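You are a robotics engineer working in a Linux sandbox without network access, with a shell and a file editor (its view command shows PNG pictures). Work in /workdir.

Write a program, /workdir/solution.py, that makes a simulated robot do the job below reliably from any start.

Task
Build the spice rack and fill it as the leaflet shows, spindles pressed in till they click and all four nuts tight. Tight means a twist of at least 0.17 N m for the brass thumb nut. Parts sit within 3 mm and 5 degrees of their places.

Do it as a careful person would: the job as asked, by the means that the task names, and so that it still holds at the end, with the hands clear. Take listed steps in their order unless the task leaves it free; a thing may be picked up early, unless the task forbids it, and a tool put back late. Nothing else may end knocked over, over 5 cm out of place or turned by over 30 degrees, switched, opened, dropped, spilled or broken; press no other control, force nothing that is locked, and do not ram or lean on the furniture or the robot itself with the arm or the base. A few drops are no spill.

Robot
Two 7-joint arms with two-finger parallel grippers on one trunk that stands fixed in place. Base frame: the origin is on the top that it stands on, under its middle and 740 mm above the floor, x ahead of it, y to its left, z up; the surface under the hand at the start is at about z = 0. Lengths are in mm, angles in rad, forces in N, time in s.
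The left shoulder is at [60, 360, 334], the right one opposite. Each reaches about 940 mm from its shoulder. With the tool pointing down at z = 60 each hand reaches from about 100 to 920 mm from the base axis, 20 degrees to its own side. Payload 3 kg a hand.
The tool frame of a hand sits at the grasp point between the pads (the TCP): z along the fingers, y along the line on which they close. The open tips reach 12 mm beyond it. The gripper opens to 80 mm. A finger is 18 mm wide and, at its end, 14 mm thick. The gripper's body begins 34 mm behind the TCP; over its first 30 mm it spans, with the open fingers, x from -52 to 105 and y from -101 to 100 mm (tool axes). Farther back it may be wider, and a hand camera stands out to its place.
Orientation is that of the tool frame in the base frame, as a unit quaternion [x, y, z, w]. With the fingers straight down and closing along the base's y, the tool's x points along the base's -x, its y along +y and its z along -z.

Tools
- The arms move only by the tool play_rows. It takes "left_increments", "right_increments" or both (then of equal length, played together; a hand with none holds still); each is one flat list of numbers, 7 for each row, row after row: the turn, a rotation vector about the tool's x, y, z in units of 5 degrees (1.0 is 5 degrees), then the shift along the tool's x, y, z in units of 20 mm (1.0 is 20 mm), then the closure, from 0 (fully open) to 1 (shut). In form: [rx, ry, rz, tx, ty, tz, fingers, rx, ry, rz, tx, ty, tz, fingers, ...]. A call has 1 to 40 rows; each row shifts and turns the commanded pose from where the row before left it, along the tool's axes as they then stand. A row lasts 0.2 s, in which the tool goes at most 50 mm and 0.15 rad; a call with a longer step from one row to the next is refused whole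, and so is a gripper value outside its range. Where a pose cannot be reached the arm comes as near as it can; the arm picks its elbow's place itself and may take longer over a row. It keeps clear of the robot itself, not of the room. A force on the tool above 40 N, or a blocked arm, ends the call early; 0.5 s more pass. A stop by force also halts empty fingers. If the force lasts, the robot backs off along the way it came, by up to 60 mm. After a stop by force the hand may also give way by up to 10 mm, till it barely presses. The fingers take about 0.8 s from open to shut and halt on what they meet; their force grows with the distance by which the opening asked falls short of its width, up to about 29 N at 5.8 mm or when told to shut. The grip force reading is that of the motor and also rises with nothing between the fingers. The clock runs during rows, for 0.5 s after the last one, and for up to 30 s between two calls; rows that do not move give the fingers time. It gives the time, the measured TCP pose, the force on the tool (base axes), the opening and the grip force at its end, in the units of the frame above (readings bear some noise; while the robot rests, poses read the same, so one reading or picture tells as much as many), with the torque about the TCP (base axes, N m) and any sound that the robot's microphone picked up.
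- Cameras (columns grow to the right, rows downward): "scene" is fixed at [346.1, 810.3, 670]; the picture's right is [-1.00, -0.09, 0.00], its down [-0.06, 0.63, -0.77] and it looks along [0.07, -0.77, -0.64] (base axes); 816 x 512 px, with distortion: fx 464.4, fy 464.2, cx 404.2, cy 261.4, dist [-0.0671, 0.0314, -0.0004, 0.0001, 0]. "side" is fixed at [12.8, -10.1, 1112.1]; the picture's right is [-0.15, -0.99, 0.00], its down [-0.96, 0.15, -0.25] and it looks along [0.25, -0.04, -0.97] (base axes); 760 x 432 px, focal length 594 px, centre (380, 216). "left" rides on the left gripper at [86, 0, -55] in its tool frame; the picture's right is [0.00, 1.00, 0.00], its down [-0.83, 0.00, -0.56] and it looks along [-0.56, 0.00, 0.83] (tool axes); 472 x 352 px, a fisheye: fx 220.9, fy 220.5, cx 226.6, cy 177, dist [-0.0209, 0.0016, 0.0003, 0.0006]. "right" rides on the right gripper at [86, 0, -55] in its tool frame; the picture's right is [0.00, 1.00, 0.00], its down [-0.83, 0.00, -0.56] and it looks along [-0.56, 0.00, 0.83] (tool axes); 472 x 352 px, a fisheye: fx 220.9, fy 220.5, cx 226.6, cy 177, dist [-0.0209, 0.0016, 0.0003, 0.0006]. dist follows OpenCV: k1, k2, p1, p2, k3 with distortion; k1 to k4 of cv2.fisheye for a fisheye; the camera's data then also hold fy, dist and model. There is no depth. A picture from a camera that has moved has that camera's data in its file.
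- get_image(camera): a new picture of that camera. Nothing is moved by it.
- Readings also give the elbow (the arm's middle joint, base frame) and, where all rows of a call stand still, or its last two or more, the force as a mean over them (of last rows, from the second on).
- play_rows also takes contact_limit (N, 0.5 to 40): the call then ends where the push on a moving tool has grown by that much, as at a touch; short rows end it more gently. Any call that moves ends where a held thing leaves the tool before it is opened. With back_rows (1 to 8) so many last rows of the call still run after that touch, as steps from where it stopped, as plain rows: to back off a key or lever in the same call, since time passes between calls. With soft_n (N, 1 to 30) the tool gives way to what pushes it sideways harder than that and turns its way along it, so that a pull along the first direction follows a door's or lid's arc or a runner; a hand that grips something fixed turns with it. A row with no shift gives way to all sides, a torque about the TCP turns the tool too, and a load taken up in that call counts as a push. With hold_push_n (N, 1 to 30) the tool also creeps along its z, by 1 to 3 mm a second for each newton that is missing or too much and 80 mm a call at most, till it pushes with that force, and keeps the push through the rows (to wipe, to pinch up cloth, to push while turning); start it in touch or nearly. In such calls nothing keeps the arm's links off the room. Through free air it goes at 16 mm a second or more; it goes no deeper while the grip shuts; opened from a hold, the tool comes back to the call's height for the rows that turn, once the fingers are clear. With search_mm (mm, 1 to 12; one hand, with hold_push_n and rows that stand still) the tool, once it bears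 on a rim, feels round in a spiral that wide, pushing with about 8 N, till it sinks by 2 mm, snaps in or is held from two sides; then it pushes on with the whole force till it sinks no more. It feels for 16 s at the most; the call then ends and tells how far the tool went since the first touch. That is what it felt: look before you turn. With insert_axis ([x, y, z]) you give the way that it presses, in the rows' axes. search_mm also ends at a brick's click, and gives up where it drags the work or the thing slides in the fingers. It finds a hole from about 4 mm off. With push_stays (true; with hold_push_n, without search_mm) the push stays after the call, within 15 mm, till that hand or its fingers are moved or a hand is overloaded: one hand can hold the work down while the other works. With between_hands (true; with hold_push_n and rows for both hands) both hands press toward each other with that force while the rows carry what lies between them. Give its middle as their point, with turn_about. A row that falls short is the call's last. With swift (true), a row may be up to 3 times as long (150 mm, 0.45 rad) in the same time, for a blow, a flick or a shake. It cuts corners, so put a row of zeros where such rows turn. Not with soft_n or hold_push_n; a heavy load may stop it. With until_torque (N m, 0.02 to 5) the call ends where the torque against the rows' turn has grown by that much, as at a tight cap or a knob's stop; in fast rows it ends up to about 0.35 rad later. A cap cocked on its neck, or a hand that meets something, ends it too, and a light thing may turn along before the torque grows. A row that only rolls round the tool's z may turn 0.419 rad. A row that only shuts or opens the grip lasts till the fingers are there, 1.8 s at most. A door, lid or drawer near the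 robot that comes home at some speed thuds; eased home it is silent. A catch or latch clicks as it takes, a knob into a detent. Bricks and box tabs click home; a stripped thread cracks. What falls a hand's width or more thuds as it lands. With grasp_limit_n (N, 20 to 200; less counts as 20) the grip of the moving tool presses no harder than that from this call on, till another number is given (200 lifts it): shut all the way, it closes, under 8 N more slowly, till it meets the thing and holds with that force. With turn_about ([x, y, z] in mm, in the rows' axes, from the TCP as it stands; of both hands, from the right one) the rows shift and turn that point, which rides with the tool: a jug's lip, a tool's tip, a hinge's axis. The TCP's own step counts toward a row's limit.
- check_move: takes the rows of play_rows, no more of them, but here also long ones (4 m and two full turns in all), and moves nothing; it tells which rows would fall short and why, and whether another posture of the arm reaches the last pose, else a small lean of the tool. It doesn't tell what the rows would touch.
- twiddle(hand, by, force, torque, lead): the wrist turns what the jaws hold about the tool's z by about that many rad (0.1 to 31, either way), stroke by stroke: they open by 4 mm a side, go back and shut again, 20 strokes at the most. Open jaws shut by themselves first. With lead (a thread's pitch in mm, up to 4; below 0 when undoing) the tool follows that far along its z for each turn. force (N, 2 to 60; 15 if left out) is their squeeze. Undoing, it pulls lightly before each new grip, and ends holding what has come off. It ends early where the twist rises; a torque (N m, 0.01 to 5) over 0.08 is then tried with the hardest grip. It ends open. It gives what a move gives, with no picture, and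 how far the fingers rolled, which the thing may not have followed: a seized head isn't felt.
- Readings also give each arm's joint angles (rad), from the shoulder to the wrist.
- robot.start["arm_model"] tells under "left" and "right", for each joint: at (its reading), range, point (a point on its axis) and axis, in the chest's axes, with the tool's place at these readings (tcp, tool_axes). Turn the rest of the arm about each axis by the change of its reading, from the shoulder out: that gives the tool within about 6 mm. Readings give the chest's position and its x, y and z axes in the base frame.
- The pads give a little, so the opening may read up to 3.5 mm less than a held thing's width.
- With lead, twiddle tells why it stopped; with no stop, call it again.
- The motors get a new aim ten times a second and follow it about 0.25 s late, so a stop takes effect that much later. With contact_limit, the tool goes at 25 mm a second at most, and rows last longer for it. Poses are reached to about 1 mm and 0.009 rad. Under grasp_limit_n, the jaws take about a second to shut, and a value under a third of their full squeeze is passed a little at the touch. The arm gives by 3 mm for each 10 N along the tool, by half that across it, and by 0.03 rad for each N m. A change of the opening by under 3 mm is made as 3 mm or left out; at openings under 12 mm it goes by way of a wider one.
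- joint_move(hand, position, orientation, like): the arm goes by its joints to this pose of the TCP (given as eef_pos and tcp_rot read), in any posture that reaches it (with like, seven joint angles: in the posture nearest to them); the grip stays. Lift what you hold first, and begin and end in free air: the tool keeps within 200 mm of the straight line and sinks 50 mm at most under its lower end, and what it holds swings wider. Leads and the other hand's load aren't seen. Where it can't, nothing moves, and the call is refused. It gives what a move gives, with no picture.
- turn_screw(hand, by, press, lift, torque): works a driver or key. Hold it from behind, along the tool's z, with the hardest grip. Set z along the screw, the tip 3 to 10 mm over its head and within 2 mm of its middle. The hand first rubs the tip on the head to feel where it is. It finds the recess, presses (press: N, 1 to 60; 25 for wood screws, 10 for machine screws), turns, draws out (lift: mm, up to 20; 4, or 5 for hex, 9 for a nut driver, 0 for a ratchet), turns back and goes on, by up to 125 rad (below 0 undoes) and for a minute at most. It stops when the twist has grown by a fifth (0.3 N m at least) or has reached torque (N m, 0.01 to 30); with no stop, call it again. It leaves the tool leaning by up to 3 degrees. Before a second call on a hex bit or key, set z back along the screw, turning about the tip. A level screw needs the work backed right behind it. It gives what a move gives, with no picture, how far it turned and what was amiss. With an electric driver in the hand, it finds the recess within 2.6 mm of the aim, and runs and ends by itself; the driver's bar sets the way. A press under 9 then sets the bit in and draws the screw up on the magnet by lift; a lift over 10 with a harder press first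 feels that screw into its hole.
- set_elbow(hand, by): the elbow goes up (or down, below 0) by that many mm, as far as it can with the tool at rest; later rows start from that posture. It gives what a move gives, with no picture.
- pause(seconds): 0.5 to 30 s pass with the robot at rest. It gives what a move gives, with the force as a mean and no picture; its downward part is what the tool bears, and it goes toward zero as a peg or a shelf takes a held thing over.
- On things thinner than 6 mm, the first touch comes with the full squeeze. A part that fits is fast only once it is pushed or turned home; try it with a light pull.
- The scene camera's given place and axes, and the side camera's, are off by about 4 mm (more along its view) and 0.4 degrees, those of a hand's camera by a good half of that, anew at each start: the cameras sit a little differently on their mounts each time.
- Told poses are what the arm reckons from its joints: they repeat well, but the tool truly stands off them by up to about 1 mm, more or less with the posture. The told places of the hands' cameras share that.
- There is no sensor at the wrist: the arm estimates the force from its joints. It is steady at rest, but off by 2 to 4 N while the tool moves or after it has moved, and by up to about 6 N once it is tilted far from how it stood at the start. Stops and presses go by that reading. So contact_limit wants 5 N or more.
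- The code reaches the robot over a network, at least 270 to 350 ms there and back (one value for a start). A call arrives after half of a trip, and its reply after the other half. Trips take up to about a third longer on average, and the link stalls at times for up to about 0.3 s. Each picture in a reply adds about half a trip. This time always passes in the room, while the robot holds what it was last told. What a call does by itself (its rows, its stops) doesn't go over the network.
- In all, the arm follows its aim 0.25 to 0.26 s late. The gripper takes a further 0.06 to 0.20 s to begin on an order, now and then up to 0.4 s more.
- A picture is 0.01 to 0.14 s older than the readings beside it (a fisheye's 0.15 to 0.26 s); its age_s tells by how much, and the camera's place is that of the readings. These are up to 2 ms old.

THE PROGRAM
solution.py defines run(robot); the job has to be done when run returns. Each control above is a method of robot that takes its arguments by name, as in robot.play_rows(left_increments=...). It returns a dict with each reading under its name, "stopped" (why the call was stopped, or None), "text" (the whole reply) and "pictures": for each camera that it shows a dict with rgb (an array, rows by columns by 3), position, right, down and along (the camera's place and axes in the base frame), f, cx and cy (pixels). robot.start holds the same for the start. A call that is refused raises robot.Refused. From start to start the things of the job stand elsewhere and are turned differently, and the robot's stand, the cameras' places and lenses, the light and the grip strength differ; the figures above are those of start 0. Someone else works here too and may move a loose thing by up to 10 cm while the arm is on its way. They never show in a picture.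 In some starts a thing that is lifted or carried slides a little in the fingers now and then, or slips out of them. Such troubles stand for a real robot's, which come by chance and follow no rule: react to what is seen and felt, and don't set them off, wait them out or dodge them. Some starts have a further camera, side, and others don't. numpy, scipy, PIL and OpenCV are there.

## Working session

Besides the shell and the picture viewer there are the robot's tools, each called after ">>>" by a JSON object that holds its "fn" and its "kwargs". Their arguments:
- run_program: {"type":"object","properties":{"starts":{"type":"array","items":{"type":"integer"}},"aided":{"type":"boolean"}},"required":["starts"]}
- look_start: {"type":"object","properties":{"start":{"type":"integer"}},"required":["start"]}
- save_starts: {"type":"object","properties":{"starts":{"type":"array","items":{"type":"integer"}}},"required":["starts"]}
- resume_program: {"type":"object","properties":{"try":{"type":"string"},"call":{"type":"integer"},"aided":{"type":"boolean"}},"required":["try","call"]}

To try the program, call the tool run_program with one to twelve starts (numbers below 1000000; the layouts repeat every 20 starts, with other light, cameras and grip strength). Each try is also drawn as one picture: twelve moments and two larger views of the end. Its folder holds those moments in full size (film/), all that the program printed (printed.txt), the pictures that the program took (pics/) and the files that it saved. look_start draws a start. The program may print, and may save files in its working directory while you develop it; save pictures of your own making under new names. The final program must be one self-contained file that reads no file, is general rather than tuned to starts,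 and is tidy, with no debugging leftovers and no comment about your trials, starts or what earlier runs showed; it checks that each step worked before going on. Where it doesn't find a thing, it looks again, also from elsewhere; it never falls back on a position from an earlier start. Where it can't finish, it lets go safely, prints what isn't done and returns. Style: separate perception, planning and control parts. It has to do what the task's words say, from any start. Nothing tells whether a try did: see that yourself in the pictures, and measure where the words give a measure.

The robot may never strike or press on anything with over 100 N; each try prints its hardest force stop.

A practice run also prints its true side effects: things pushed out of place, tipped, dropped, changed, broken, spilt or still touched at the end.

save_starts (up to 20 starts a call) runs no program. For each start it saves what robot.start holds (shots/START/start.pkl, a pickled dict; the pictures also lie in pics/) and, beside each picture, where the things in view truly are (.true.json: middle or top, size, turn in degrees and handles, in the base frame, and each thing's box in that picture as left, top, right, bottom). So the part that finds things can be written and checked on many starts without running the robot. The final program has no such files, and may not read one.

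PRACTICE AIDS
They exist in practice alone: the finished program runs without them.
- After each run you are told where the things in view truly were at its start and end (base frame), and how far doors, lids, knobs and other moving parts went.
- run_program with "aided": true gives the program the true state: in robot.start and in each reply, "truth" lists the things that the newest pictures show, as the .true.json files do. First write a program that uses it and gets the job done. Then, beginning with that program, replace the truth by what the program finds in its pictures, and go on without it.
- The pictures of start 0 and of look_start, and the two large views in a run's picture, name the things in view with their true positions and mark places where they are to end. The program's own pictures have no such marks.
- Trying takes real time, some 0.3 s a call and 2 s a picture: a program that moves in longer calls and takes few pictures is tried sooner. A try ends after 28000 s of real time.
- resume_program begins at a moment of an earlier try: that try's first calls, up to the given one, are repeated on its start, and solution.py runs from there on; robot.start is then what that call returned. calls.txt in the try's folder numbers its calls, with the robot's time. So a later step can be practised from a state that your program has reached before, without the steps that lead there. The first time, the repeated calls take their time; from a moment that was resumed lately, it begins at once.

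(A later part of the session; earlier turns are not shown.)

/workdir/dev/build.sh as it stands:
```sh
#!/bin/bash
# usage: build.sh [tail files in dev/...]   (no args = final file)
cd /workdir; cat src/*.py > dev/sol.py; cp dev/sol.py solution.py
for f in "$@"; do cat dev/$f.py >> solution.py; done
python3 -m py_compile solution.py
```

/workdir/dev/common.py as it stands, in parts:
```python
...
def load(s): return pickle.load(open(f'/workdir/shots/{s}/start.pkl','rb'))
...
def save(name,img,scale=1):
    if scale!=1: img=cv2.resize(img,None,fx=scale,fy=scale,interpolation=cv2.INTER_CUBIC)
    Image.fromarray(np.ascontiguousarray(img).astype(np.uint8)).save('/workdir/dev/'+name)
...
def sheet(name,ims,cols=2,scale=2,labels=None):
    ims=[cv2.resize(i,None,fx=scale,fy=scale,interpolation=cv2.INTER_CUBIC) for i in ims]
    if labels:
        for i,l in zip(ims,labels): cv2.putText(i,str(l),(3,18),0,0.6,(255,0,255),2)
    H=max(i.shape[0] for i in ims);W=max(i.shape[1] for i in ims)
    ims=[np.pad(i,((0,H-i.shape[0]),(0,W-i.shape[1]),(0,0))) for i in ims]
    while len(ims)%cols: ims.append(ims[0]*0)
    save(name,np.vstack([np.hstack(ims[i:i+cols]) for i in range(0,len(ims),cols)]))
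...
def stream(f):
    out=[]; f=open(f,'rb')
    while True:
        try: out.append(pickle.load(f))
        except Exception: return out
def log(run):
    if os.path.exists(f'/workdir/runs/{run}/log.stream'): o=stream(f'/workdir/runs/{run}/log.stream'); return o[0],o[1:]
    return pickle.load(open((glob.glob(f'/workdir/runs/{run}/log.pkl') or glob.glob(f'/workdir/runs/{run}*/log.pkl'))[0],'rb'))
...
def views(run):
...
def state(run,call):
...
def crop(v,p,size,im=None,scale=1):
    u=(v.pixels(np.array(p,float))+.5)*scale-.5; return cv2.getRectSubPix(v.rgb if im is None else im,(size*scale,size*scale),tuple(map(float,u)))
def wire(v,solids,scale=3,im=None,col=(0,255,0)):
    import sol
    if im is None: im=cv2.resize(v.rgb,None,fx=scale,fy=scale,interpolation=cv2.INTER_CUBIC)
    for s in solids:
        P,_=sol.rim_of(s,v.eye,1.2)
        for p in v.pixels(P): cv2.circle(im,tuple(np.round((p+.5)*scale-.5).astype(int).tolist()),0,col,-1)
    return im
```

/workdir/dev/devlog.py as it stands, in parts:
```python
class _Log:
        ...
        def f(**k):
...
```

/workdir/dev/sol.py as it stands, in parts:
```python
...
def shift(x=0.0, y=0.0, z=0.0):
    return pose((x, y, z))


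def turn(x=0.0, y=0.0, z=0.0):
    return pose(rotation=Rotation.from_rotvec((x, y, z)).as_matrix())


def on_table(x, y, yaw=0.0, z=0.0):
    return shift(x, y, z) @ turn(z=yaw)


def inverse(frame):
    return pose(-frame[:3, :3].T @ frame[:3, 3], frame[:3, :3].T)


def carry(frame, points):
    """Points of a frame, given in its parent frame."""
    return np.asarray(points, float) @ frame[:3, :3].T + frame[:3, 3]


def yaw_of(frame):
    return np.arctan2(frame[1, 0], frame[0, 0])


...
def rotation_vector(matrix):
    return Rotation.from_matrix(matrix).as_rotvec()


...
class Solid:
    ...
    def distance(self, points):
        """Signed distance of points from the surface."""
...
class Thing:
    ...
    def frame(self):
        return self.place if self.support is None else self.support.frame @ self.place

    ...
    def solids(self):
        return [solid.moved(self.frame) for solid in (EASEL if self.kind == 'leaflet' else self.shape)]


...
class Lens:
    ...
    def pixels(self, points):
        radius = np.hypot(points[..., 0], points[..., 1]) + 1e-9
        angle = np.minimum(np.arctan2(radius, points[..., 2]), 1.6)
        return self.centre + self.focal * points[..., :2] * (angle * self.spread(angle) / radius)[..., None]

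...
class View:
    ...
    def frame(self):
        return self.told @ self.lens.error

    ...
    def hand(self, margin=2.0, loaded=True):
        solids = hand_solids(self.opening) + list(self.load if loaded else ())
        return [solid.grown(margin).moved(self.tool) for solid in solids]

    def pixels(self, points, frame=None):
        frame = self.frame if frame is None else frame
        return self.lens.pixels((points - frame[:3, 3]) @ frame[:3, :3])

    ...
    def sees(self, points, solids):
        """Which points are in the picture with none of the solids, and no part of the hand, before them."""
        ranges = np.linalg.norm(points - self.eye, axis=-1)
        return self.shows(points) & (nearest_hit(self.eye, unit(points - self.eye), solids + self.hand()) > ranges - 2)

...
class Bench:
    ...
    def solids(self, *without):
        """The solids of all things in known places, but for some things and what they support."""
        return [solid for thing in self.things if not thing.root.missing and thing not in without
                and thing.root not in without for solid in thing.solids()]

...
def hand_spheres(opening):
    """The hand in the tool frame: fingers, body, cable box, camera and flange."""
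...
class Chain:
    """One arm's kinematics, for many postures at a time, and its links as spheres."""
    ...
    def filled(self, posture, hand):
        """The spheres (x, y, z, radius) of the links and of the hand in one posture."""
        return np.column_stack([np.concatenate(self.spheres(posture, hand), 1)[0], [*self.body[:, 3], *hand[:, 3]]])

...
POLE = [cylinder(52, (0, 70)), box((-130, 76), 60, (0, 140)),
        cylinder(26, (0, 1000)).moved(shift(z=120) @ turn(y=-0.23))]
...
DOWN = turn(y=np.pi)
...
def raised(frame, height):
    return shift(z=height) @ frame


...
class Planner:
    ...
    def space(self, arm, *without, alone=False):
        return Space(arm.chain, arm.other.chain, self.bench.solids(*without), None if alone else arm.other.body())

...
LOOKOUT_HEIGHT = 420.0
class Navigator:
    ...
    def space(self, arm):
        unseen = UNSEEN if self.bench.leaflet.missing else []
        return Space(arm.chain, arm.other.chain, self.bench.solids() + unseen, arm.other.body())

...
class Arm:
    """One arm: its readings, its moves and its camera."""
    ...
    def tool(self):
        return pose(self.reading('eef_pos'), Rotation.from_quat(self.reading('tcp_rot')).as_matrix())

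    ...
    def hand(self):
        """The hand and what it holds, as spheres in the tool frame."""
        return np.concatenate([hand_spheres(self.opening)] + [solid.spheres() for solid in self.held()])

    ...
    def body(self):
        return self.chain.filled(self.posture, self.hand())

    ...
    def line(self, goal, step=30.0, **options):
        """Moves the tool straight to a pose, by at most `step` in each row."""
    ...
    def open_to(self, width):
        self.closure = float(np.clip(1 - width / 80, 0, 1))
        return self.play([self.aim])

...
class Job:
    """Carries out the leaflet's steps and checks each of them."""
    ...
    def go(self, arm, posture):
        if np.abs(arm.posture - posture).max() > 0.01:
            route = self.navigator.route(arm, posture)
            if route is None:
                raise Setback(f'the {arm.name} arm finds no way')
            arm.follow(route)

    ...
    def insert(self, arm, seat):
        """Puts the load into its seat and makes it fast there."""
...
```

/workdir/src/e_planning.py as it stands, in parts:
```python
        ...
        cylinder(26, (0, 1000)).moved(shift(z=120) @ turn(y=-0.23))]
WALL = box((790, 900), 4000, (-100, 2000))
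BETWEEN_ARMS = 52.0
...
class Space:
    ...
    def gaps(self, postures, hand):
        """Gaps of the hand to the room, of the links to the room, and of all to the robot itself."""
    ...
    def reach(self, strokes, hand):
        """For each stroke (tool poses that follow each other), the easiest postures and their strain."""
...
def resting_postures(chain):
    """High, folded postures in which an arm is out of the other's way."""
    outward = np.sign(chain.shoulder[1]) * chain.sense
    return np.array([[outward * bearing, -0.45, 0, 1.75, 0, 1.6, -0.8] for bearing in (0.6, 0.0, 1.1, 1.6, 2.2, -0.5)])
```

```bash
cd /workdir/dev; cat > gaps.py <<'E'
from common import *
import sol,sys
from sol import *
def arms_at(run,c):
    st,it=log(run); rd=dict(st)
    class R: start=st
    A={h:sol.Arm(R,h,rd) for h in('left','right')}; A['left'].other=A['right']; A['right'].other=A['left']
    for n,k,r in it[:c]:
        if not isinstance(r,str): rd.update(r)
    n,k,r=it[c-1]
    return A[k.get('hand') or ('left' if 'left_increments' in k else 'right')],it
def parts(arm,q=None):
    ch=arm.chain; q=arm.posture if q is None else q; S=ch.filled(q,hand_spheres(arm.opening)); L=np.append(ch.links,[6]*(len(S)-len(ch.links))); out=[]
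    for nm,sl,m in [('stand%d'%i,s,L>=2) for i,s in enumerate(ch.stand)]+[('pole%d'%i,s,L>=1) for i,s in enumerate(POLE)]+[('ostand%d'%i,s,L>=2) for i,s in enumerate(arm.other.chain.stand)]:
        d=np.where(m,sl.distance(S[:,:3])-S[:,3],999); out.append((d.min(),nm,L[d.argmin()],np.round(S[d.argmin()])))
    for nm,O,m in (('inner',S[L<=1],L>=4),('other',arm.other.body(),L>=0)):
        d=np.where(m,(np.linalg.norm(S[:,None,:3]-O[:,:3],axis=-1)-O[:,3]).min(1)-S[:,3],999); out.append((d.min(),nm,L[d.argmin()],np.round(S[d.argmin()])))
    return ' | '.join('%s %.0f L%d %s'%(n,g,l,p) for g,n,l,p in sorted(out,key=lambda o:o[0])[:3])
if __name__=='__main__':
  for a in sys.argv[1:]:
    run,c=a.split('@'); arm,it=arms_at(run,int(c))
    print(a,arm.name,np.round(arm.tool[:3,3]),np.round(arm.posture,2),'\n    ',parts(arm))
E
python3 gaps.py 022_start26@{302,246} 022_start27@{59,66} 022_start28@{172,184,193,200,208,215,222} 022_start30@358 022_start32@477; grep -h "^\[\(358\|477\) " ../runs/022_start3[02]/notes.txt | cut -c1-200; python3 - <<'E'
import sys; sys.path.insert(0,'/workdir/dev')
from common import *
st,it=log('022_start26')
for c in (300,301,302):
    n,k,r=it[c-1]; print(c,n,np.round(k.get('position',0)),np.round(k.get('like',0),2),r['right_eef_pos'],r['right_joint angles'],r['right_ft_force'],r['time'])
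E
```

```text
022_start26@302 right [ 656. -248.  481.] [-0.12  0.1   0.43  1.6  -0.37  1.4  -1.02] 
     other 233 L4 [ 518. -153.  650.   54.] | inner 233 L4 [ 372. -215.  674.   42.] | stand1 253 L2 [ 170. -338.  641.   58.]
022_start26@246 left [200. 454. 133.] [ 0.01 -0.14 -0.15  2.94  2.66 -0.46  1.51] 
     inner 34 L6 [154. 455. 262.  26.] | stand1 45 L6 [139. 467. 219.  30.] | stand0 59 L6 [116. 468. 189.  10.]
022_start27@59 left [166. 221.  70.] [ 0.74  0.16 -0.16  2.85 -2.67 -0.27  1.49] 
     stand0 30 L6 [ 86. 251. 126.  10.] | stand2 32 L6 [ 86. 251. 126.  10.] | stand1 43 L6 [105. 237. 156.  30.]
022_start27@66 left [180. 219.  59.] [ 0.04  0.3   0.96  2.84  2.47 -0.26 -0.18] 
     stand0 32 L6 [100. 253. 112.  10.] | stand2 38 L6 [100. 253. 112.  10.] | stand1 48 L6 [117. 237. 142.  30.]
022_start28@172 right [ 258. -404.   86.] [ 1.21  0.35 -1.56  2.89 -2.32 -0.32  0.64] 
     inner 25 L4 [ 216. -474.  356.   42.] | stand0 30 L6 [ 168. -392.  130.   10.] | stand1 41 L6 [ 187. -381.  161.   30.]
022_start28@184 right [ 250. -415.  107.] [-0.28  0.01  0.38  2.86  2.64 -0.35 -0.36] 
     stand0 30 L6 [ 172. -363.  145.   10.] | stand1 44 L6 [ 172. -363.  145.   10.] | inner 85 L5 [ 256. -374.  354.   50.]
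022_start28@193 right [ 256. -408.   86.] [-0.33  0.08 -0.27  2.86 -2.56 -0.27 -2.45] 
     stand0 27 L6 [ 163. -398.  127.   10.] | stand1 38 L6 [ 181. -396.  160.   30.] | inner 88 L5 [ 242. -437.  334.   50.]
022_start28@200 right [ 257. -403.   85.] [ 1.17  0.31 -1.48  2.86 -2.44 -0.3  -2.32] 
     inner 27 L5 [ 263. -374.  333.   50.] | stand0 29 L6 [ 167. -388.  129.   10.] | stand1 40 L6 [ 187. -378.  160.   30.]
022_start28@208 right [ 257. -390.  107.] [ 0.01 -0.   -0.52  2.86 -2.67 -0.34  0.5 ] 
     stand0 27 L6 [ 163. -395.  145.   10.] | stand1 40 L6 [ 163. -395.  145.   10.] | inner 72 L5 [ 242. -425.  354.   50.]
022_start28@215 right [ 258. -403.   84.] [-2.   -0.28  1.72  2.85 -2.54 -0.28 -2.15] 
     inner 27 L5 [ 261. -373.  332.   50.] | stand0 28 L6 [ 167. -384.  127.   10.] | stand1 40 L6 [ 187. -374.  158.   30.]
022_start28@222 right [ 258. -405.   86.] [-1.93 -0.35  1.59  2.88 -2.35 -0.32  0.69] 
     inner 25 L5 [ 262. -375.  334.   50.] | stand0 30 L6 [ 168. -391.  130.   10.] | stand1 41 L6 [ 187. -380.  161.   30.]
022_start30@358 right [ 244. -255.  130.] [ 1.8  -0.22 -1.09  2.83  2.64 -0.44 -0.72] 
     inner 28 L5 [ 238. -258.  335.   50.] | stand0 46 L6 [ 160. -295.  172.   10.] | stand1 49 L6 [ 171. -280.  204.   30.]
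022_start32@477 left [ 95. 217.  66.] [ 1.7   0.21 -0.02  2.85  2.8  -0.29  1.22] 
     stand2 28 L6 [ 64. 240. 120.  14.] | stand0 31 L6 [137. 254. 156.  30.] | pole2 39 L4 [ 33. 102. 250.  54.]
[358 732s]     play_rows: right hand out of reach, approached as far as the arm can: row 30 (row 30: the arm would meet the robot's body; short by 10.0 mm and 0.052 rad)
[358 732s] SETBACK the right arm was stopped on its way: out of reach
[477 1458s]     play_rows: left hand out of reach, approached as far as the arm can: row 14 (row 14: the arm would meet the robot's body; short by 10.0 mm and 0.035 rad)
[477 1458s] SETBACK the left arm was stopped on its way: out of reach
300 play_rows 0 0 [406.8, -596.9, 656.7] [-0.564, -0.449, -0.023, 1.747, -0.014, 1.602, -0.789] [-0.7, -1.7, 0.8] 708.5
301 joint_move [ 613. -399.  543.] [-0.23 -0.04  0.24  1.6  -0.25  1.52 -0.97] [614.1, -398.1, 542.7] [-0.284, -0.035, 0.3, 1.595, -0.248, 1.529, -0.976] [-1.0, -1.1, 0.0] 710.3
302 joint_move [654. -85. 398.] [ 0.11  0.37  0.51  1.46 -0.48  1.44 -1.16] [655.9, -248.0, 480.7] [-0.12, 0.103, 0.431, 1.604, -0.37, 1.403, -1.018] [-0.7, -1.2, 1.1] 711.8
```

```bash
cd /workdir/runs/022_start26; ls film | tr '\n' ' '; python3 - <<'E'
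from PIL import Image
im=Image.open('film.png'); print(im.size); im.crop((0,400,1280,1000)).save('/workdir/dev/o.png')
E
```

```text
00_0s.png 01_25s.png 02_58s.png 03_84s.png 04_139s.png 05_184s.png 06_246s.png 07_307s.png 08_381s.png 09_482s.png 10_619s.png 11_749s.png (1280, 1000)
```

View /workdir/dev/o.png

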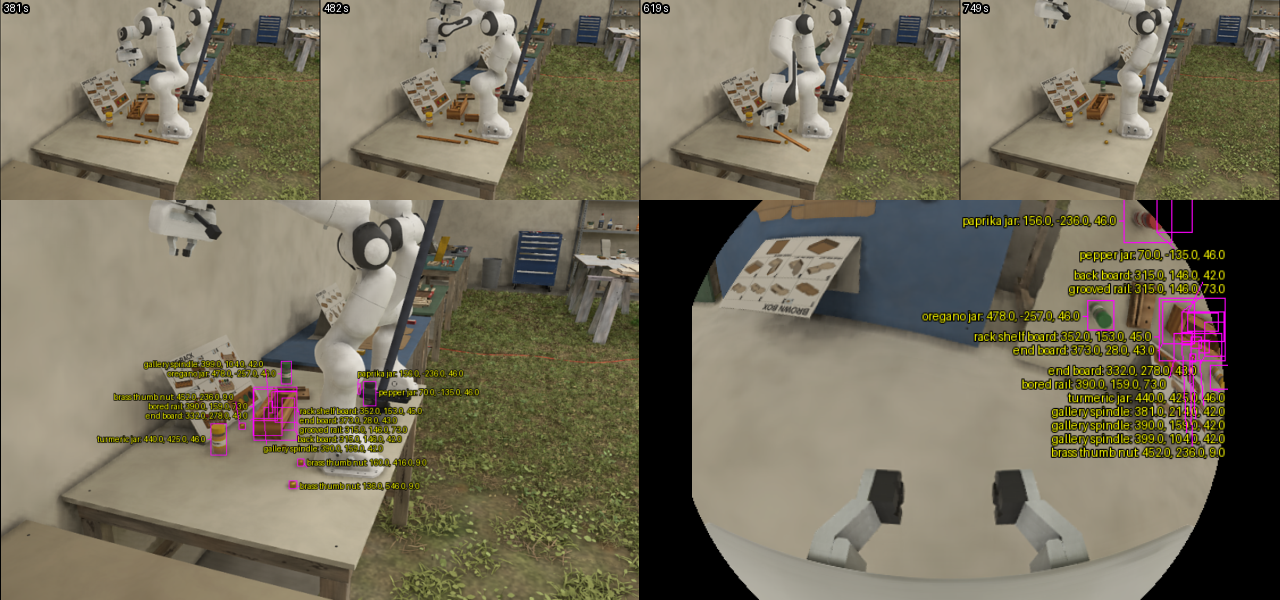

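```bash
cd /workdir/dev; cat > q4.py <<'E'
from common import *
import sol
from sol import *
from gaps import arms_at
arm,_=arms_at('022_start26',302); S=arm.body(); i=(S[:,0]+S[:,3]).argmax(); print('strike',np.round(S[i]))
ims=[];lab=[]
for n in (20,21,22,23,24,26,27,28,29,30,31,32):
    run=f'022_start{n}'; V,A,st=views(run); V=[v for v in V if v.call<=27]
    rec=[r for r in stream(f'/workdir/runs/{run}/states.stream') if r[1]=='stock'][0]; L=rec[4][0][1]
    Y,X=np.meshgrid(np.arange(850,-850,-4.),np.arange(1000,380,-4.)); P=np.stack([X,Y,0*X],-1)
    acc=np.zeros(X.shape+(3,)); w=np.zeros(X.shape)+1e-20
    for v in V:
        ok=v.sees(P.reshape(-1,3),[]).reshape(X.shape)*(300/np.linalg.norm(P-v.eye,axis=-1))**14
        acc+=ok[...,None]*cv2.remap(v.rgb,v.pixels(P).astype(np.float32),None,cv2.INTER_LINEAR)/v.table_colour; w+=ok
    im=np.clip((acc/w[...,None]-1)*260+170,0,255).astype(np.uint8)
    for x in range(500,1000,100):
        for y in range(-800,801,100): cv2.circle(im,((850-y)//4,(1000-x)//4),2 if x==700 else 1,(0,0,255),-1)
    for a in ((-212,0),(212,0),(212,215),(-212,215)):
        p=carry(L,(*a,0)); cv2.circle(im,(int((850-p[1])/4),int((1000-p[0])/4)),3,(255,0,0),-1)
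    ims.append(im); lab.append(n); print(n,np.round(L[:2,3]),round(np.degrees(yaw_of(L))),st['left_eef_pos'][0],st['right_eef_pos'][0],end='; ')
sheet('o.png',ims,3,1,lab)
E
python3 q4.py
```

```text
strike [ 739. -240.  537.   10.]
20 [521.  29.] -94 662.6 497.1; 21 [ 426. -193.] -96 564.9 414.5; 22 [569. 119.] -93 625.6 607.7; 23 [548. -25.] -96 480.2 374.9; 24 [545. -81.] -96 553.1 366.5; 26 [498. 194.] -93 484.0 543.2; 27 [547.  54.] -93 465.6 572.5; 28 [ 559. -295.] -89 549.2 376.6; 29 [ 497. -258.] -90 480.6 406.6; 30 [ 577. -159.] -90 534.0 338.0; 31 [493. 107.] -93 451.9 630.8; 32 [555.  44.] -93 507.8 635.3; 
```

View /workdir/dev/o.png

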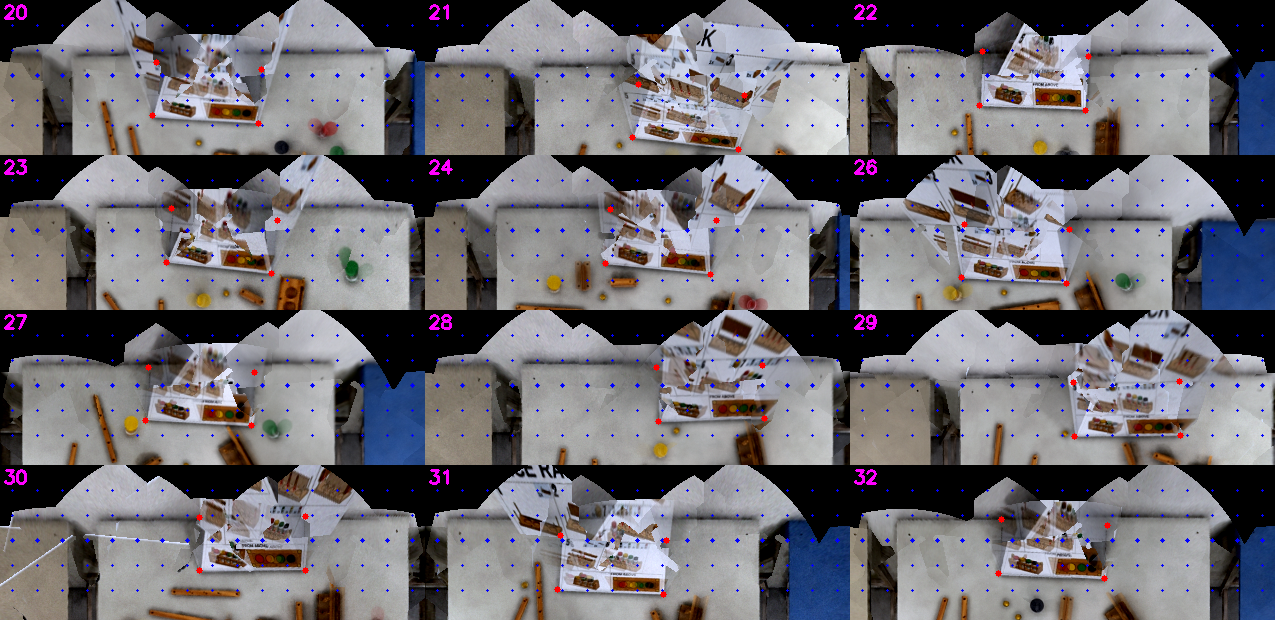

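```bash
cd /workdir; sed -i 's/^WALL = box((790, 900)/WALL = box((725, 900)/' src/e_planning.py
cat > dev/t_guard2.py <<'E'


def run(robot):
    import pickle
    job = Job(robot); left, right = job.arms; out = []
    for arm in job.arms: arm.line(raised(arm.tool, max(LOOKOUT_HEIGHT - arm.tool[2, 3], 0)), 45); arm.open_to(39)
    def probe(arm, tag, goal, direction, length):
        poses = [raised(shift(*(-direction * length)) @ goal, 150)] + [shift(*(-direction * s)) @ goal for s in np.linspace(length, 0, 38)]
        rows, aim = [], arm.aim
        for p in poses:
            step = inverse(aim) @ p; rows += [*rotation_vector(step[:3, :3]) / np.radians(5), *step[:3, 3] / 20, arm.closure]; aim = p
        try: r = robot.check_move(**{arm.name + '_increments': [float(v) for v in rows]})['text']
        except robot.Refused as e: r = 'REFUSED ' + str(e)
        out.append((arm.name, tag, poses, r, arm.posture, arm.other.posture))
    job.go(left, resting_postures(left.chain)[2])
    for side in (0, np.pi):
        start = on_table(330, 60, np.pi / 2 + side, 260) @ DOWN
        p, s = job.navigator.space(right).reach([[start]], right.hand()); job.go(right, p[0, 0])
        for bearing in (-100, -85, -60, -30):
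            b = np.radians(bearing); d = -np.array([np.cos(b), np.sin(b), 0])
            for tilt in (0, 0.48, 0.9, 1.3):
                for z in (15, 85):
                    goal = on_table(*(np.array([60, 360]) - 85 * d[:2]), b + np.pi, z) @ turn(y=-tilt) @ turn(z=side) @ DOWN
                    probe(right, ('other', side, bearing, tilt, z), goal, d, 148)
        for y in (0,):
            for tilt in (0, 0.48, 0.9):
                goal = on_table(60, 0, np.pi, 15) @ turn(y=-tilt) @ turn(z=side) @ DOWN
                probe(right, ('pole', side, 0, tilt, 15), goal, np.array([-1., 0, 0]), 148)
                goal = on_table(50, -30, np.pi / 2, 15) @ turn(y=-tilt) @ turn(z=side) @ DOWN
                probe(right, ('pole', side, 90, tilt, 15), goal, np.array([0, 1., 0]), 111)
    pickle.dump((robot.start, out), open('guard.pkl', 'wb'))
    print(out[0][3][-400:])
E
dev/build.sh t_guard2
```

```text
(no output)
```

>>> {"fn": "run_program", "kwargs": {"starts": [5]}}

```text
start 5: the program ran to its end; ended at 49 s after 87 calls; force stops 0; side effects: none; picture: runs/023_start5/film.png
truly, at the start (base frame, mm): rack shelf board middle [304.0, -175.0, 45.0], turned 91.0 degrees; end board middle [219.0, 65.0, 25.0], turned -4.0 degrees; end board middle [211.0, -658.0, 25.0], turned 65.0 degrees; bored rail middle [169.0, 200.0, 5.0], turned 2.0 degrees; grooved rail middle [463.0, 222.0, 5.0], turned -10.0 degrees; back board middle [365.0, -500.0, 46.0], turned 16.0 degrees; paprika jar middle [435.0, -293.0, 46.0], turned 48.0 degrees; turmeric jar middle [454.0, 82.0, 46.0], turned -27.0 degrees; oregano jar middle [196.0, -395.0, 46.0], turned -108.0 degrees; pepper jar middle [483.0, -92.0, 46.0], turned 116.0 degrees; gallery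 spindle middle [304.0, -467.0, 40.0], turned -74.0 degrees; gallery spindle middle [352.0, -454.0, 40.0], turned -74.0 degrees; gallery spindle middle [400.0, -440.0, 40.0], turned -74.0 degrees; brass thumb nut middle [326.0, 96.0, 9.0], turned 74.0 degrees; brass thumb nut middle [368.0, 42.0, 9.0], turned 121.0 degrees; brass thumb nut middle [64.0, 112.0, 9.0], turned 78.0 degrees
truly, at the end (base frame, mm): rack shelf board middle [304.0, -175.0, 45.0], turned 91.0 degrees; end board middle [219.0, 65.0, 25.0], turned -4.0 degrees; end board middle [211.0, -658.0, 25.0], turned 65.0 degrees; bored rail middle [169.0, 200.0, 5.0], turned 2.0 degrees; grooved rail middle [463.0, 222.0, 5.0], turned -10.0 degrees; back board middle [365.0, -500.0, 46.0], turned 16.0 degrees; paprika jar middle [435.0, -293.0, 46.0], turned 48.0 degrees; turmeric jar middle [454.0, 82.0, 46.0], turned -27.0 degrees; oregano jar middle [196.0, -395.0, 46.0], turned -108.0 degrees; pepper jar middle [483.0, -92.0, 46.0], turned 116.0 degrees; gallery spindle middle [304.0, -467.0, 40.0], turned -74.0 degrees; gallery spindle middle [352.0, -454.0, 40.0], turned -74.0 degrees; gallery spindle middle [400.0, -440.0, 40.0], turned -74.0 degrees; brass thumb nut middle [326.0, 96.0, 9.0], turned 74.0 degrees; brass thumb nut middle [368.0, 42.0, 9.0], turned 121.0 degrees; brass thumb nut middle [64.0, 112.0, 9.0], turned 78.0 degrees
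right hand would fall short: row 1, 2, 3, 4, 5, 23, 24, 25, 26, 27, 28, 29, 30, 31, 32, 33, 34, 35, 36, 37, 38, 39 (row 1: the arm would meet the robot's body; short by 70.0 mm and 0.035 rad; no clear posture reaches the last pose from here)
```

```bash
cd /workdir/dev; cat > q5.py <<'E'
from common import *
import sol,re,sys
from sol import *
st,out=pickle.load(open(sys.argv[1],'rb')); C={h:Chain(st['arm_model'][h],np.array(st['chest position'])) for h in('left','right')}
H=hand_spheres(39)
for name,tag,poses,r,q,oq in out:
    m=re.search(r'row ([\d, ]+) \(',r); rows=[int(x) for x in m.group(1).split(',')] if m else []
    k=39
    while k in rows: k-=1
    why=re.search(r'\(row \d+: ([^;]*)',r)
    if k<1: print(tag,'all',why and why.group(1)[-16:]); continue
    P=carry(poses[k-1],H[:,:3]); S=C['left'].stand if tag[0]!='pole' else POLE; g=[]
    for grp,mm in (('f',H[:,2]>-30),('b',H[:,2]<=-30)):
        D=np.array([(s.distance(P[mm])-H[mm,3]).min() for s in S]); g.append('%s %.0f(%d)'%(grp,D.min(),D.argmin()))
    print(int(tag[1]),*tag[2:],'|',k,np.round(poses[k-1][:2,3]),*g,(why.group(1)[-9:] if why and rows[0]>k else '?'),end=' ;; ' if tag[4]==15 and tag[0]!='pole' else '\n')
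E
python3 q5.py ../runs/023_start5/guard.pkl
```

```text
0 -100 0 15 | 22 [ 33. 209.] f 39(3) b 16(2) ? ;; ('other', 0, -100, 0, 85) all the robot's body
0 -100 0.48 15 | 29 [ 38. 237.] f 12(3) b 17(2) ? ;; 0 -100 0.48 85 | 29 [ 38. 237.] f 27(2) b 29(0) ?
('other', 0, -100, 0.9, 15) all at the shoulder)
('other', 0, -100, 0.9, 85) all the robot's body
('other', 0, -100, 1.3, 15) all the robot's body
('other', 0, -100, 1.3, 85) all the robot's body
0 -85 0 15 | 22 [ 73. 208.] f 48(3) b 19(2) ot's body ;; 0 -85 0 85 | 22 [ 73. 208.] f 64(2) b 27(0) ot's body
('other', 0, -85, 0.48, 15) all the robot's body
0 -85 0.48 85 | 1 [ 80. 128.] f 164(1) b 149(1) s posture
0 -85 0.9 15 | 1 [ 80. 128.] f 151(2) b 177(1) ot's body ;; 0 -85 0.9 85 | 31 [ 70. 243.] f 26(2) b 47(0) ot's body
0 -85 1.3 15 | 39 [ 67. 275.] f -21(3) b 18(3) ? ;; 0 -85 1.3 85 | 30 [ 71. 239.] f 30(2) b 70(2) ?
0 -60 0 15 | 21 [138. 224.] f 54(3) b 31(0) ot's body ;; 0 -60 0 85 | 16 [148. 207.] f 86(3) b 51(0) other arm
0 -60 0.48 15 | 28 [124. 248.] f 25(3) b 31(0) ot's body ;; 0 -60 0.48 85 | 29 [122. 252.] f 44(0) b 29(0) ot's body
0 -60 0.9 15 | 35 [110. 273.] f -2(3) b 29(3) ot's body ;; 0 -60 0.9 85 | 31 [118. 259.] f 35(0) b 47(0) ot's body
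0 -60 1.3 15 | 39 [102. 286.] f -10(3) b 22(3) ? ;; 0 -60 1.3 85 | 31 [118. 259.] f 35(0) b 70(0) ot's body
0 -30 0 15 | 21 [196. 282.] f 77(0) b 31(0) other arm ;; 0 -30 0 85 | 13 [224. 266.] f 109(0) b 63(0) other arm
0 -30 0.48 15 | 29 [168. 298.] f 44(0) b 27(0) ot's body ;; 0 -30 0.48 85 | 29 [168. 298.] f 44(0) b 29(0) ot's body
0 -30 0.9 15 | 35 [147. 310.] f 20(0) b 31(0) ot's body ;; 0 -30 0.9 85 | 31 [161. 302.] f 35(0) b 47(0) ot's body
0 -30 1.3 15 | 39 [134. 318.] f 4(0) b 38(0) ? ;; 0 -30 1.3 85 | 31 [161. 302.] f 35(0) b 70(0) ot's body
0 0 0 15 | 33 [84.  0.] f -2(1) b -39(1) ot's body
0 90 0 15 | 25 [ 50. -72.] f 10(0) b -12(1) ?
0 0 0.48 15 | 39 [60.  0.] f -10(1) b -39(1) ?
0 90 0.48 15 | 30 [ 50. -57.] f -2(0) b 1(0) ?
0 0 0.9 15 | 39 [60.  0.] f -10(1) b -14(1) ?
('pole', 0, 90, 0.9, 15) all at the shoulder)
('other', 3.141592653589793, -100, 0, 15) all the robot's body
('other', 3.141592653589793, -100, 0, 85) all the robot's body
3 -100 0.48 15 | 1 [ 20. 131.] f 142(2) b 99(1) ot's body ;; 3 -100 0.48 85 | 28 [ 38. 233.] f 30(2) b -5(1) ?
('other', 3.141592653589793, -100, 0.9, 15) all at the shoulder)
('other', 3.141592653589793, -100, 0.9, 85) all the robot's body
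('other', 3.141592653589793, -100, 1.3, 15) all the robot's body
('other', 3.141592653589793, -100, 1.3, 85) all the robot's body
3 -85 0 15 | 7 [ 79. 148.] f 107(3) b 21(2) ? ;; 3 -85 0 85 | 8 [ 78. 152.] f 112(3) b 24(0) ?
('other', 3.141592653589793, -85, 0.48, 15) all at the shoulder)
3 -85 0.48 85 | 1 [ 80. 128.] f 164(1) b 99(1) shoulder)
3 -85 0.9 15 | 1 [ 80. 128.] f 151(2) b 142(1) ot's body ;; 3 -85 0.9 85 | 1 [ 80. 128.] f 164(1) b 142(1) ot's body
('other', 3.141592653589793, -85, 1.3, 15) all at the shoulder)
('other', 3.141592653589793, -85, 1.3, 85) all at the shoulder)
('other', 3.141592653589793, -60, 0, 15) all at the shoulder)
('other', 3.141592653589793, -60, 0, 85) all at the shoulder)
3 -60 0.48 15 | 1 [176. 158.] f 152(0) b 99(1) shoulder) ;; 3 -60 0.48 85 | 1 [176. 158.] f 164(1) b 99(1) shoulder)
3 -60 0.9 15 | 2 [176. 158.] f 128(3) b 128(0) shoulder) ;; 3 -60 0.9 85 | 8 [164. 179.] f 114(3) b 114(0) shoulder)
3 -60 1.3 15 | 1 [176. 158.] f 152(0) b 184(1) shoulder) ;; 3 -60 1.3 85 | 3 [174. 162.] f 133(3) b 172(0) shoulder)
('other', 3.141592653589793, -30, 0, 15) all at the shoulder)
('other', 3.141592653589793, -30, 0, 85) all at the shoulder)
('other', 3.141592653589793, -30, 0.48, 15) all at the shoulder)
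('other', 3.141592653589793, -30, 0.48, 85) all at the shoulder)
('other', 3.141592653589793, -30, 0.9, 15) all at the shoulder)
('other', 3.141592653589793, -30, 0.9, 85) all at the shoulder)
('other', 3.141592653589793, -30, 1.3, 15) all at the shoulder)
('other', 3.141592653589793, -30, 1.3, 85) all at the shoulder)
('pole', 3.141592653589793, 0, 0, 15) all at the shoulder)
('pole', 3.141592653589793, 90, 0, 15) all the robot's body
('pole', 3.141592653589793, 0, 0.48, 15) all at the shoulder)
('pole', 3.141592653589793, 90, 0.48, 15) all the robot's body
('pole', 3.141592653589793, 0, 0.9, 15) all at the shoulder)
('pole', 3.141592653589793, 90, 0.9, 15) all the robot's body
```

```bash
cd /workdir/runs; cat > /workdir/dev/nt.sh <<'E'
#!/bin/bash
# nt.sh RUN FROM TO [WIDTH] [keep spots]
grep -v "${5:-spot }" /workdir/runs/$1/notes.txt | awk -F'[][ ]' -v a=$2 -v b=$3 '$2>=a && $2<=b' | sed 's/the commanded pose is now the measured one//; s/(the readings are from after the stop)//; s/approached as far as the arm can//; s/(1 is at the shoulder)//; s/  */ /g; s/doubt \[[^]]*\]//; s/fingers rolled/rolled/' | cut -c1-${4:-170} | uniq
E
chmod +x ../dev/nt.sh; N=../dev/nt.sh; grep "holder" 022_start21/notes.txt | head -7; $N 022_start21 105 114; echo 24; $N 022_start24 270 310; echo 32; $N 022_start32 275 312;  $N 022_start32 350 362; $N 022_start32 395 406; echo 30; $N 022_start30 366 373
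```

```text
[79 150s]   spot holder 0.82 0.93 [ 257. -467.]
[79 150s]   spot holder 0.73 0.70 [ 259. -466.]
[111 244s]   spot holder 0.90 0.98 [ 257. -466.] d [-0.2  0.7]
[111 244s]   spot holder 0.80 0.46 [ 246. -470.] d [-11.2  -3. ]
[121 262s]   spot holder 0.86 0.97 [ 257. -466.] d [0.5 0.1]
[121 262s]   spot holder 0.72 0.51 [ 272. -461.] d [15.4  5.1]
[131 279s]   spot holder 0.85 0.97 [ 257. -466.] d [-0.1 -0.2]
[111 244s] TRUE back board [0.1 1.2 0. ] tilt 0 yaw -0.5
[111 244s] board [-0.2 -0.1 -0. ] 1.00
[113 249s] play_rows: right hand out of reach, : row 1 (row 1: joint 4 at its end ; short by 9.0 mm and 0.0 rad)
[114 250s] grip 0.0 miss [-6. 0.1 25.5]
[114 250s] SETBACK the jaws did not close on the back board
24
[274 697s] TRUE held nut [-0.6 0.1 0.2] tilt 0
[274 697s] load [-4.5 -0.3 5. -2.6]  0.44>1.00 n47
[274 697s] TRUE shelf [1.1 0.5 0.5] tilt 0 yaw -0.4
[276 703s] down [ 0.8 0.1 10.3]
[277 721s] play_rows: the right tool went since the first touch: [-0.7, 0.0, -1.2]
[277 721s] felt [ 0.6 -0.6 4.1]
[279 774s] twiddle: rolled: 16.005 | strokes: 6
[279 774s] nut 16.0 [ 0.7 -0.7 -2.9]
[281 836s] twiddle: rolled: 13.16 | strokes: 7
[281 836s] nut 29.2 [-0.7 -0.6 -5.7]
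[283 880s] twiddle: rolled: 8.587 | strokes: 5 | stopped: torque
[283 880s] nut 37.8 [-1.2 -0.4 -5.6]
[284 904s] twiddle: rolled: 1.501 | strokes: 3
[285 926s] twiddle: rolled: 1.501 | strokes: 2
[285 926s] SETBACK the nut did not come tight
[286 928s] nut by left cost 1.1 tilt 0.0 x 0
[298 951s] grip 21.1 miss [ 0. -0.1 -0.1]
[306 962s] load [-4.4 0.3 4.8 0.5]  0.38>1.00 n27
[306 962s] TRUE shelf [0.2 0. 0.5] tilt 0 yaw -0.5
[308 969s] down [0.1 0.3 9.7]
[309 987s] play_rows: the left tool went since the first touch: [1.7, 1.3, -5.4]
[309 987s] felt [-1.8 1.2 3.9]
32
[279 572s] load [-3.7 0.4 4.8 0.4]  0.38>1.00 n31
[279 572s] TRUE shelf [1.2 0.2 0.5] tilt 0 yaw -0.1
[281 577s] down [0.4 0.4 6.1]
[283 631s] twiddle: rolled: 16.005 | strokes: 6
[283 631s] nut 16.0 [ 0.2 1.8 -2.6]
[285 691s] twiddle: rolled: 16.005 | strokes: 6
[285 691s] nut 32.0 [ 0.7 2.5 -4.3]
[287 727s] twiddle: rolled: 5.445 | strokes: 4 | stopped: torque
[287 727s] nut 37.5 [ 0.1 -0.2 -5.1]
[288 745s] twiddle: rolled: 1.501 | strokes: 2
[289 760s] twiddle: rolled: 1.501 | strokes: 2
[289 760s] SETBACK the nut did not come tight
[290 761s] nut by right cost 0.4 tilt 0.0 x 0
[301 782s] TRUE nut [-0.3 -1. 0.5] tilt 0
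[303 786s] SETBACK the fingers met something above the nut
[304 788s] nut by right cost 1.4 tilt 0.0 x 0
[309 796s] TRUE nut [-0.5 -0.6 0.5] tilt 0
[311 800s] SETBACK the fingers met something above the nut
[312 802s] nut by right cost 1.5 tilt 0.0 x 0
[357 1046s] TRUE nut [-0.5 0.3 0.5] tilt 0
[360 1051s] grip 20.4 miss [-0.3 -0. 0.2]
[362 1054s] play_rows: stopped in row 1 (left hand): the held thing left the tool; 
[362 1054s] SETBACK the nut slipped out of the jaws
[401 1123s] TRUE nut [-0.4 1.2 0.5] tilt 0
[404 1128s] grip 20.0 miss [0.4 0.1 0.2]
[405 1130s] play_rows: stopped in row 4 (left hand): the held thing left the tool; 
[406 1131s] SETBACK the nut slipped out of the jaws
30
[369 760s] TRUE held nut [-0.2 -0.6 -0.6] tilt 0
[369 760s] load [-4.1 0.2 2.9 -0. ]  0.83>1.00 n29
[369 760s] TRUE shelf [-0.2 -0.4 0.5] tilt 0 yaw -0.5
[371 767s] down [-0.7 -0.2 5.7]
[373 772s] twiddle: rolled: 0.0 | strokes: 0 | stopped: the wrist has no room to roll
[373 772s] SETBACK the turning was stopped: the wrist has no room to roll
```

```bash
cd /workdir/dev; cat > calls.py <<'E'
from common import *
import sys
for a in sys.argv[1:]:
  run,cs=a.split('@'); st,it=log(run); print(run)
  for c in map(int,cs.split(',')):
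    n,k,r=it[c-1]; h=k.get('hand') or k.get('camera') or ('left' if 'left_increments' in k else 'right')
    if isinstance(r,str) or n=='get_image': print(c,n); continue
    print(c,n[:5],len(k.get(h+'_increments',[]))//7,k.get('contact_limit',''),r[h+'_eef_pos'],'F',r[h+'_ft_force'],'o',r[h+'_opening'],r[h+'_grip_force'],np.round(r[h+'_joint angles'],2),(r['stopped'] or '')[:70])
E
python3 calls.py 022_start21@110,112,113,114 022_start32@302,303,310,311,318,319,359,360,361,362,403,404,405,406; ./nt.sh 022_start32 319 350 | head; ./nt.sh 022_start32 363 394 | head; grep -h "black jar" ../runs/022_start{21,24,26,30}/notes.txt | head -24 | cut -c1-90
```

```text
022_start21
110 joint 0  [283.6, -458.6, 158.2] F [1.1, -1.2, 1.8] o 26.9 0.1 [-1.21 -0.18  0.39  2.84 -2.46 -0.47 -1.76] 
112 play_ 3  [282.8, -457.3, 91.5] F [0.2, -0.8, -0.6] o 26.9 0.1 [-1.24  0.02  0.25  3.02 -1.74 -0.23 -2.7 ] 
113 play_ 3 12 [283.1, -457.6, 92.2] F [0.7, -0.6, -0.5] o 26.9 0.2 [-1.24  0.02  0.25  3.02 -1.74 -0.23 -2.71] 
114 play_ 1  [283.1, -457.6, 92.2] F [0.7, -0.7, -0.6] o 0.0 33.1 [-1.24  0.02  0.25  3.02 -1.74 -0.23 -2.71] 
022_start32
302 play_ 3  [395.7, 181.4, 40.3] F [-0.3, 0.1, -1.5] o 38.4 0.1 [ 1.04  0.7  -0.03  1.85  0.03  0.58 -1.88] 
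303 play_ 3 12 [395.5, 180.7, 33.5] F [0.0, -1.0, 0.9] o 38.4 0.0 [ 1.03  0.72 -0.02  1.85  0.03  0.58 -1.88] stopped in row 2 (right hand): the force on the tool changed by as muc
310 play_ 3  [395.6, 180.5, 40.2] F [0.6, -0.4, -0.7] o 38.4 0.0 [ 0.56  0.78  0.48  1.83 -0.55  0.67 -1.52] 
311 play_ 3 12 [395.4, 181.1, 33.6] F [2.1, 1.2, -1.0] o 38.4 0.2 [ 0.56  0.8   0.47  1.82 -0.56  0.66 -1.52] stopped in row 2 (right hand): the force on the tool changed by as muc
318 play_ 3  [395.5, 180.2, 39.9] F [-0.1, -0.6, -2.3] o 38.4 0.1 [ 1.4   0.76 -0.39  1.84  0.46  0.64 -2.15] 
319 play_ 3 12 [395.5, 181.5, 33.5] F [0.0, 2.2, -0.9] o 38.4 0.1 [ 1.38  0.77 -0.37  1.83  0.46  0.63 -2.16] stopped in row 2 (right hand): the force on the tool changed by as muc
359 play_ 3 12 [281.7, 343.8, 14.0] F [0.9, 1.2, 0.3] o 39.2 0.1 [-0.13  0.35 -0.07  2.77 -2.35 -0.03 -0.47] 
360 play_ 1  [281.8, 343.8, 14.2] F [0.9, 1.3, 0.5] o 20.4 32.1 [-0.13  0.35 -0.07  2.77 -2.35 -0.03 -0.47] 
361 play_ 4  [282.1, 343.9, 34.8] F [0.6, 0.7, -1.1] o 20.4 32.4 [ 0.12  0.28 -0.33  2.8  -2.28 -0.12 -0.52] 
362 play_ 1  [281.8, 343.4, 50.4] F [0.1, 0.6, 0.3] o 0.0 23.7 [ 0.41  0.25 -0.6   2.81 -2.32 -0.19 -0.46] stopped in row 1 (left hand): the held thing left the tool; the comman
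403 play_ 3 12 [281.2, 342.8, 14.5] F [1.0, 0.9, 0.4] o 39.2 0.0 [-0.16  0.34 -0.06  2.78 -2.3  -0.03 -0.53] 
404 play_ 1  [281.0, 342.7, 14.2] F [1.1, 0.8, 0.3] o 20.0 31.7 [-0.16  0.34 -0.05  2.78 -2.3  -0.02 -0.52] 
405 play_ 4  [281.5, 343.0, 33.9] F [0.4, 0.5, 0.5] o 0.0 25.0 [ 0.11  0.27 -0.33  2.82 -2.21 -0.11 -0.62] stopped in row 4 (left hand): the held thing left the tool; the comman
406 play_ 1  [281.5, 342.9, 50.5] F [0.7, 1.0, 0.6] o 0.0 24.5 [ 0.46  0.24 -0.66  2.83 -2.24 -0.19 -0.56] 
[319 814s] SETBACK the fingers met something above the nut
[320 816s] nut by right cost 1.6 tilt 0.0 x 0
[325 825s] TRUE nut [-0.1 -0.2 0.5] tilt 0
[328 830s] grip 20.8 miss [-0.2 0.3 -0.2]
[336 841s] TRUE held nut [-0.1 0.2 -0.4] tilt 0
[336 841s] load [-4.2 -0.2 3.9 -0.1]  0.42>1.00 n32
[336 841s] TRUE shelf [1. 0.1 0.5] tilt 0 yaw 1.0
[338 848s] down [ 0.3 -0.1 5.6]
[340 911s] twiddle: rolled: 16.005 | strokes: 7
[340 911s] nut 16.0 [-0.1 -0.9 -3. ]
[391 1102s] nut by left cost 2.0 tilt 0.0 x 0
[26 39s]   spot black jar 0.90 0.66 [ 349. -251.]
[35 65s] SETBACK the black jar is not where it was
[58 104s]   spot black jar 0.92 0.67 [ 349. -252.] d [ 0.4 -1.3]
[26 36s]   spot black jar 0.95 0.99 [ 142. -232.]
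[238 472s]   spot black jar 0.42 0.69 [ 184. -221.] d [41.7  9.6]
[238 472s]   spot black jar 0.42 0.89 [ 161. -227.] d [19.1  3.5]
[238 472s] SETBACK the black jar has been moved
[356 1390s]   spot black jar 0.69 1.00 [ 142. -229.] d [-19.1  -1.8]
[356 1390s]   spot black jar 0.63 1.00 [ 140. -226.] d [-21.5   0.9]
[356 1390s]   spot black jar 0.56 1.00 [ 146. -233.] d [-15.1  -6.5]
[356 1390s] SETBACK the black jar has been moved
[426 1568s] black jar by right cost 4.5 tilt 0.9 x 0
[432 1608s]   spot black jar 0.98 0.61 [ 142. -232.] d [-0.1 -3.4]
[432 1608s]   TRUE black jar [0.8 1.1 0. ] tilt 0
[443 1627s]   TRUE held black jar [2.1 0.8 0.1] tilt 0
[29 46s]   spot black jar 0.93 0.87 [  71. -135.]
[131 294s]   spot black jar 0.93 0.00 [146. -31.] d [ 74.9 102.9]
[131 294s]   spot black jar 0.91 0.00 [118. -27.] d [ 46.9 106.9]
[131 294s]   spot black jar 0.79 0.00 [134. -15.] d [ 62.9 118.9]
[131 294s] SETBACK the black jar has been moved
[135 303s]   spot black jar 0.93 0.00 [105. -60.] d [-41.1 -29.1]
[135 303s]   spot black jar 0.92 0.00 [129. -72.] d [-17.1 -41.1]
[135 303s]   spot black jar 0.82 0.00 [ 77. -56.] d [-69.1 -25.1]
[135 303s] SETBACK the black jar has been moved
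```

```bash
cd /workdir/dev; cat > moved.py <<'E'
from common import *
import sys
for run in sys.argv[1:]:
    st,it=log(run); known=[]; rd=dict(st); near={}
    for c,(n,k,r) in enumerate(it,1):
        if isinstance(r,str): continue
        rd.update(r)
        for t in r.get('truth') or []:
            if t['foot_top_z'][0]>17 or t['name'] in('gallery spindle','back board'): continue
            p=np.array(t['centre']); same=[x for x in known if x[0]==t['name']]
            d=[np.linalg.norm(p-x[1]) for x in same]
            if not d or min(d)>12:
                if d and c>45 and min(d)<130 and min(np.linalg.norm(np.array(rd[h+'_eef_pos'])[:2]-p[:2]) for h in('left','right'))>0: print(run[-2:],c,t['name'],same[int(np.argmin(d))][1],'->',p,t['tilt'],end=' | ')
                known.append((t['name'],p))
    print()
E
python3 moved.py 020_start25 $(cd ../runs; ls -d 022_*) | grep -v "^$" | sed 's/rack shelf board/shelf/g; s/brass thumb //g; s/\. / /g; s/  */ /g' | cut -c1-420; ./nt.sh 022_start32 407 425 | head -5
cat > q6.py <<'E'
from common import *
import sol
from sol import *
from gaps import arms_at
arm,it=arms_at('022_start32',303); B,vs,t,A=state('022_start32',301); S=arm.body()
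for t in B.things:
    for s in t.solids():
        d=s.distance(S[:,:3])-S[:,3]
        if d.min()<25: print(t.kind,np.round(t.frame[:3,3]),round(d.min(),1),np.round(carry(inverse(arm.tool),S[d.argmin(),:3])))
print(np.round(arm.tool,2))
ims=[wire(v,B.solids(),2) for v in vs]; sheet('o.png',ims[-1:],1,1)
E
python3 q6.py
```

```text
25 195 end board [219 65 25.] -> [200 61 39.] 0 | 25 196 end board [200 61 39.] -> [200 61 25.] 0 | 25 212 end board [219 65 25.] -> [219 80 26.] 1 | 25 336 shelf [ 304 -175 45.] -> [ 294 -166 45.] 0 | 
20 66 shelf [252 -32 45.] -> [341 -20 59.] 0 | 20 67 shelf [341 -20 59.] -> [340 -20 45.] 0 | 20 181 shelf [340 -20 45.] -> [330 -5 45.] 0 | 
21 99 shelf [500 260 58.] -> [500 260 45.] 0 | 
22 74 shelf [320 141 58.] -> [320 140 45.] 0 | 
23 68 shelf [ 499 -360 59.] -> [ 499 -360 45.] 0 | 23 181 shelf [ 499 -360 45.] -> [ 486 -359 45.] 0 | 
29 63 shelf [420 -80 58.] -> [421 -80 45.] 0 | 
30 65 shelf [ 244 -202 45.] -> [ 359 -219 58.] 0 | 30 66 shelf [ 359 -219 58.] -> [ 360 -220 45.] 0 | 
31 78 shelf [ 500 -380 59.] -> [ 500 -380 45.] 0 | 31 212 shelf [ 500 -380 45.] -> [ 488 -383 45.] 0 | 
32 186 end board [420 -11 25.] -> [460 -42 39.] 0 | 32 187 end board [460 -42 39.] -> [460 -41 25.] 0 | 
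black jar [432. 103.   0.] 8.4 [  1.  74. -77.]
black jar [432. 103.   0.] 11.7 [ 12.  65. -45.]
shelf [289.  41.   0.] 19.5 [-40.   5. -53.]
nut [395. 181.   0.] 14.7 [ -3. -26.   4.]
nut [395. 181.   0.] 15.5 [ -3. -26.   4.]
back board [327.  42.  12.] 21.6 [-10.  91. -45.]
end board [286. 168.  18.] 15.3 [-40.   5. -53.]
grooved rail [327.  42.  68.] 10.3 [-40.   5. -53.]
[[ 9.700e-01 -2.600e-01 -0.000e+00  3.955e+02]
 [-2.600e-01 -9.700e-01  0.000e+00  1.807e+02]
 [-0.000e+00 -0.000e+00 -1.000e+00  3.350e+01]
 [ 0.000e+00  0.000e+00  0.000e+00  1.000e+00]]
```

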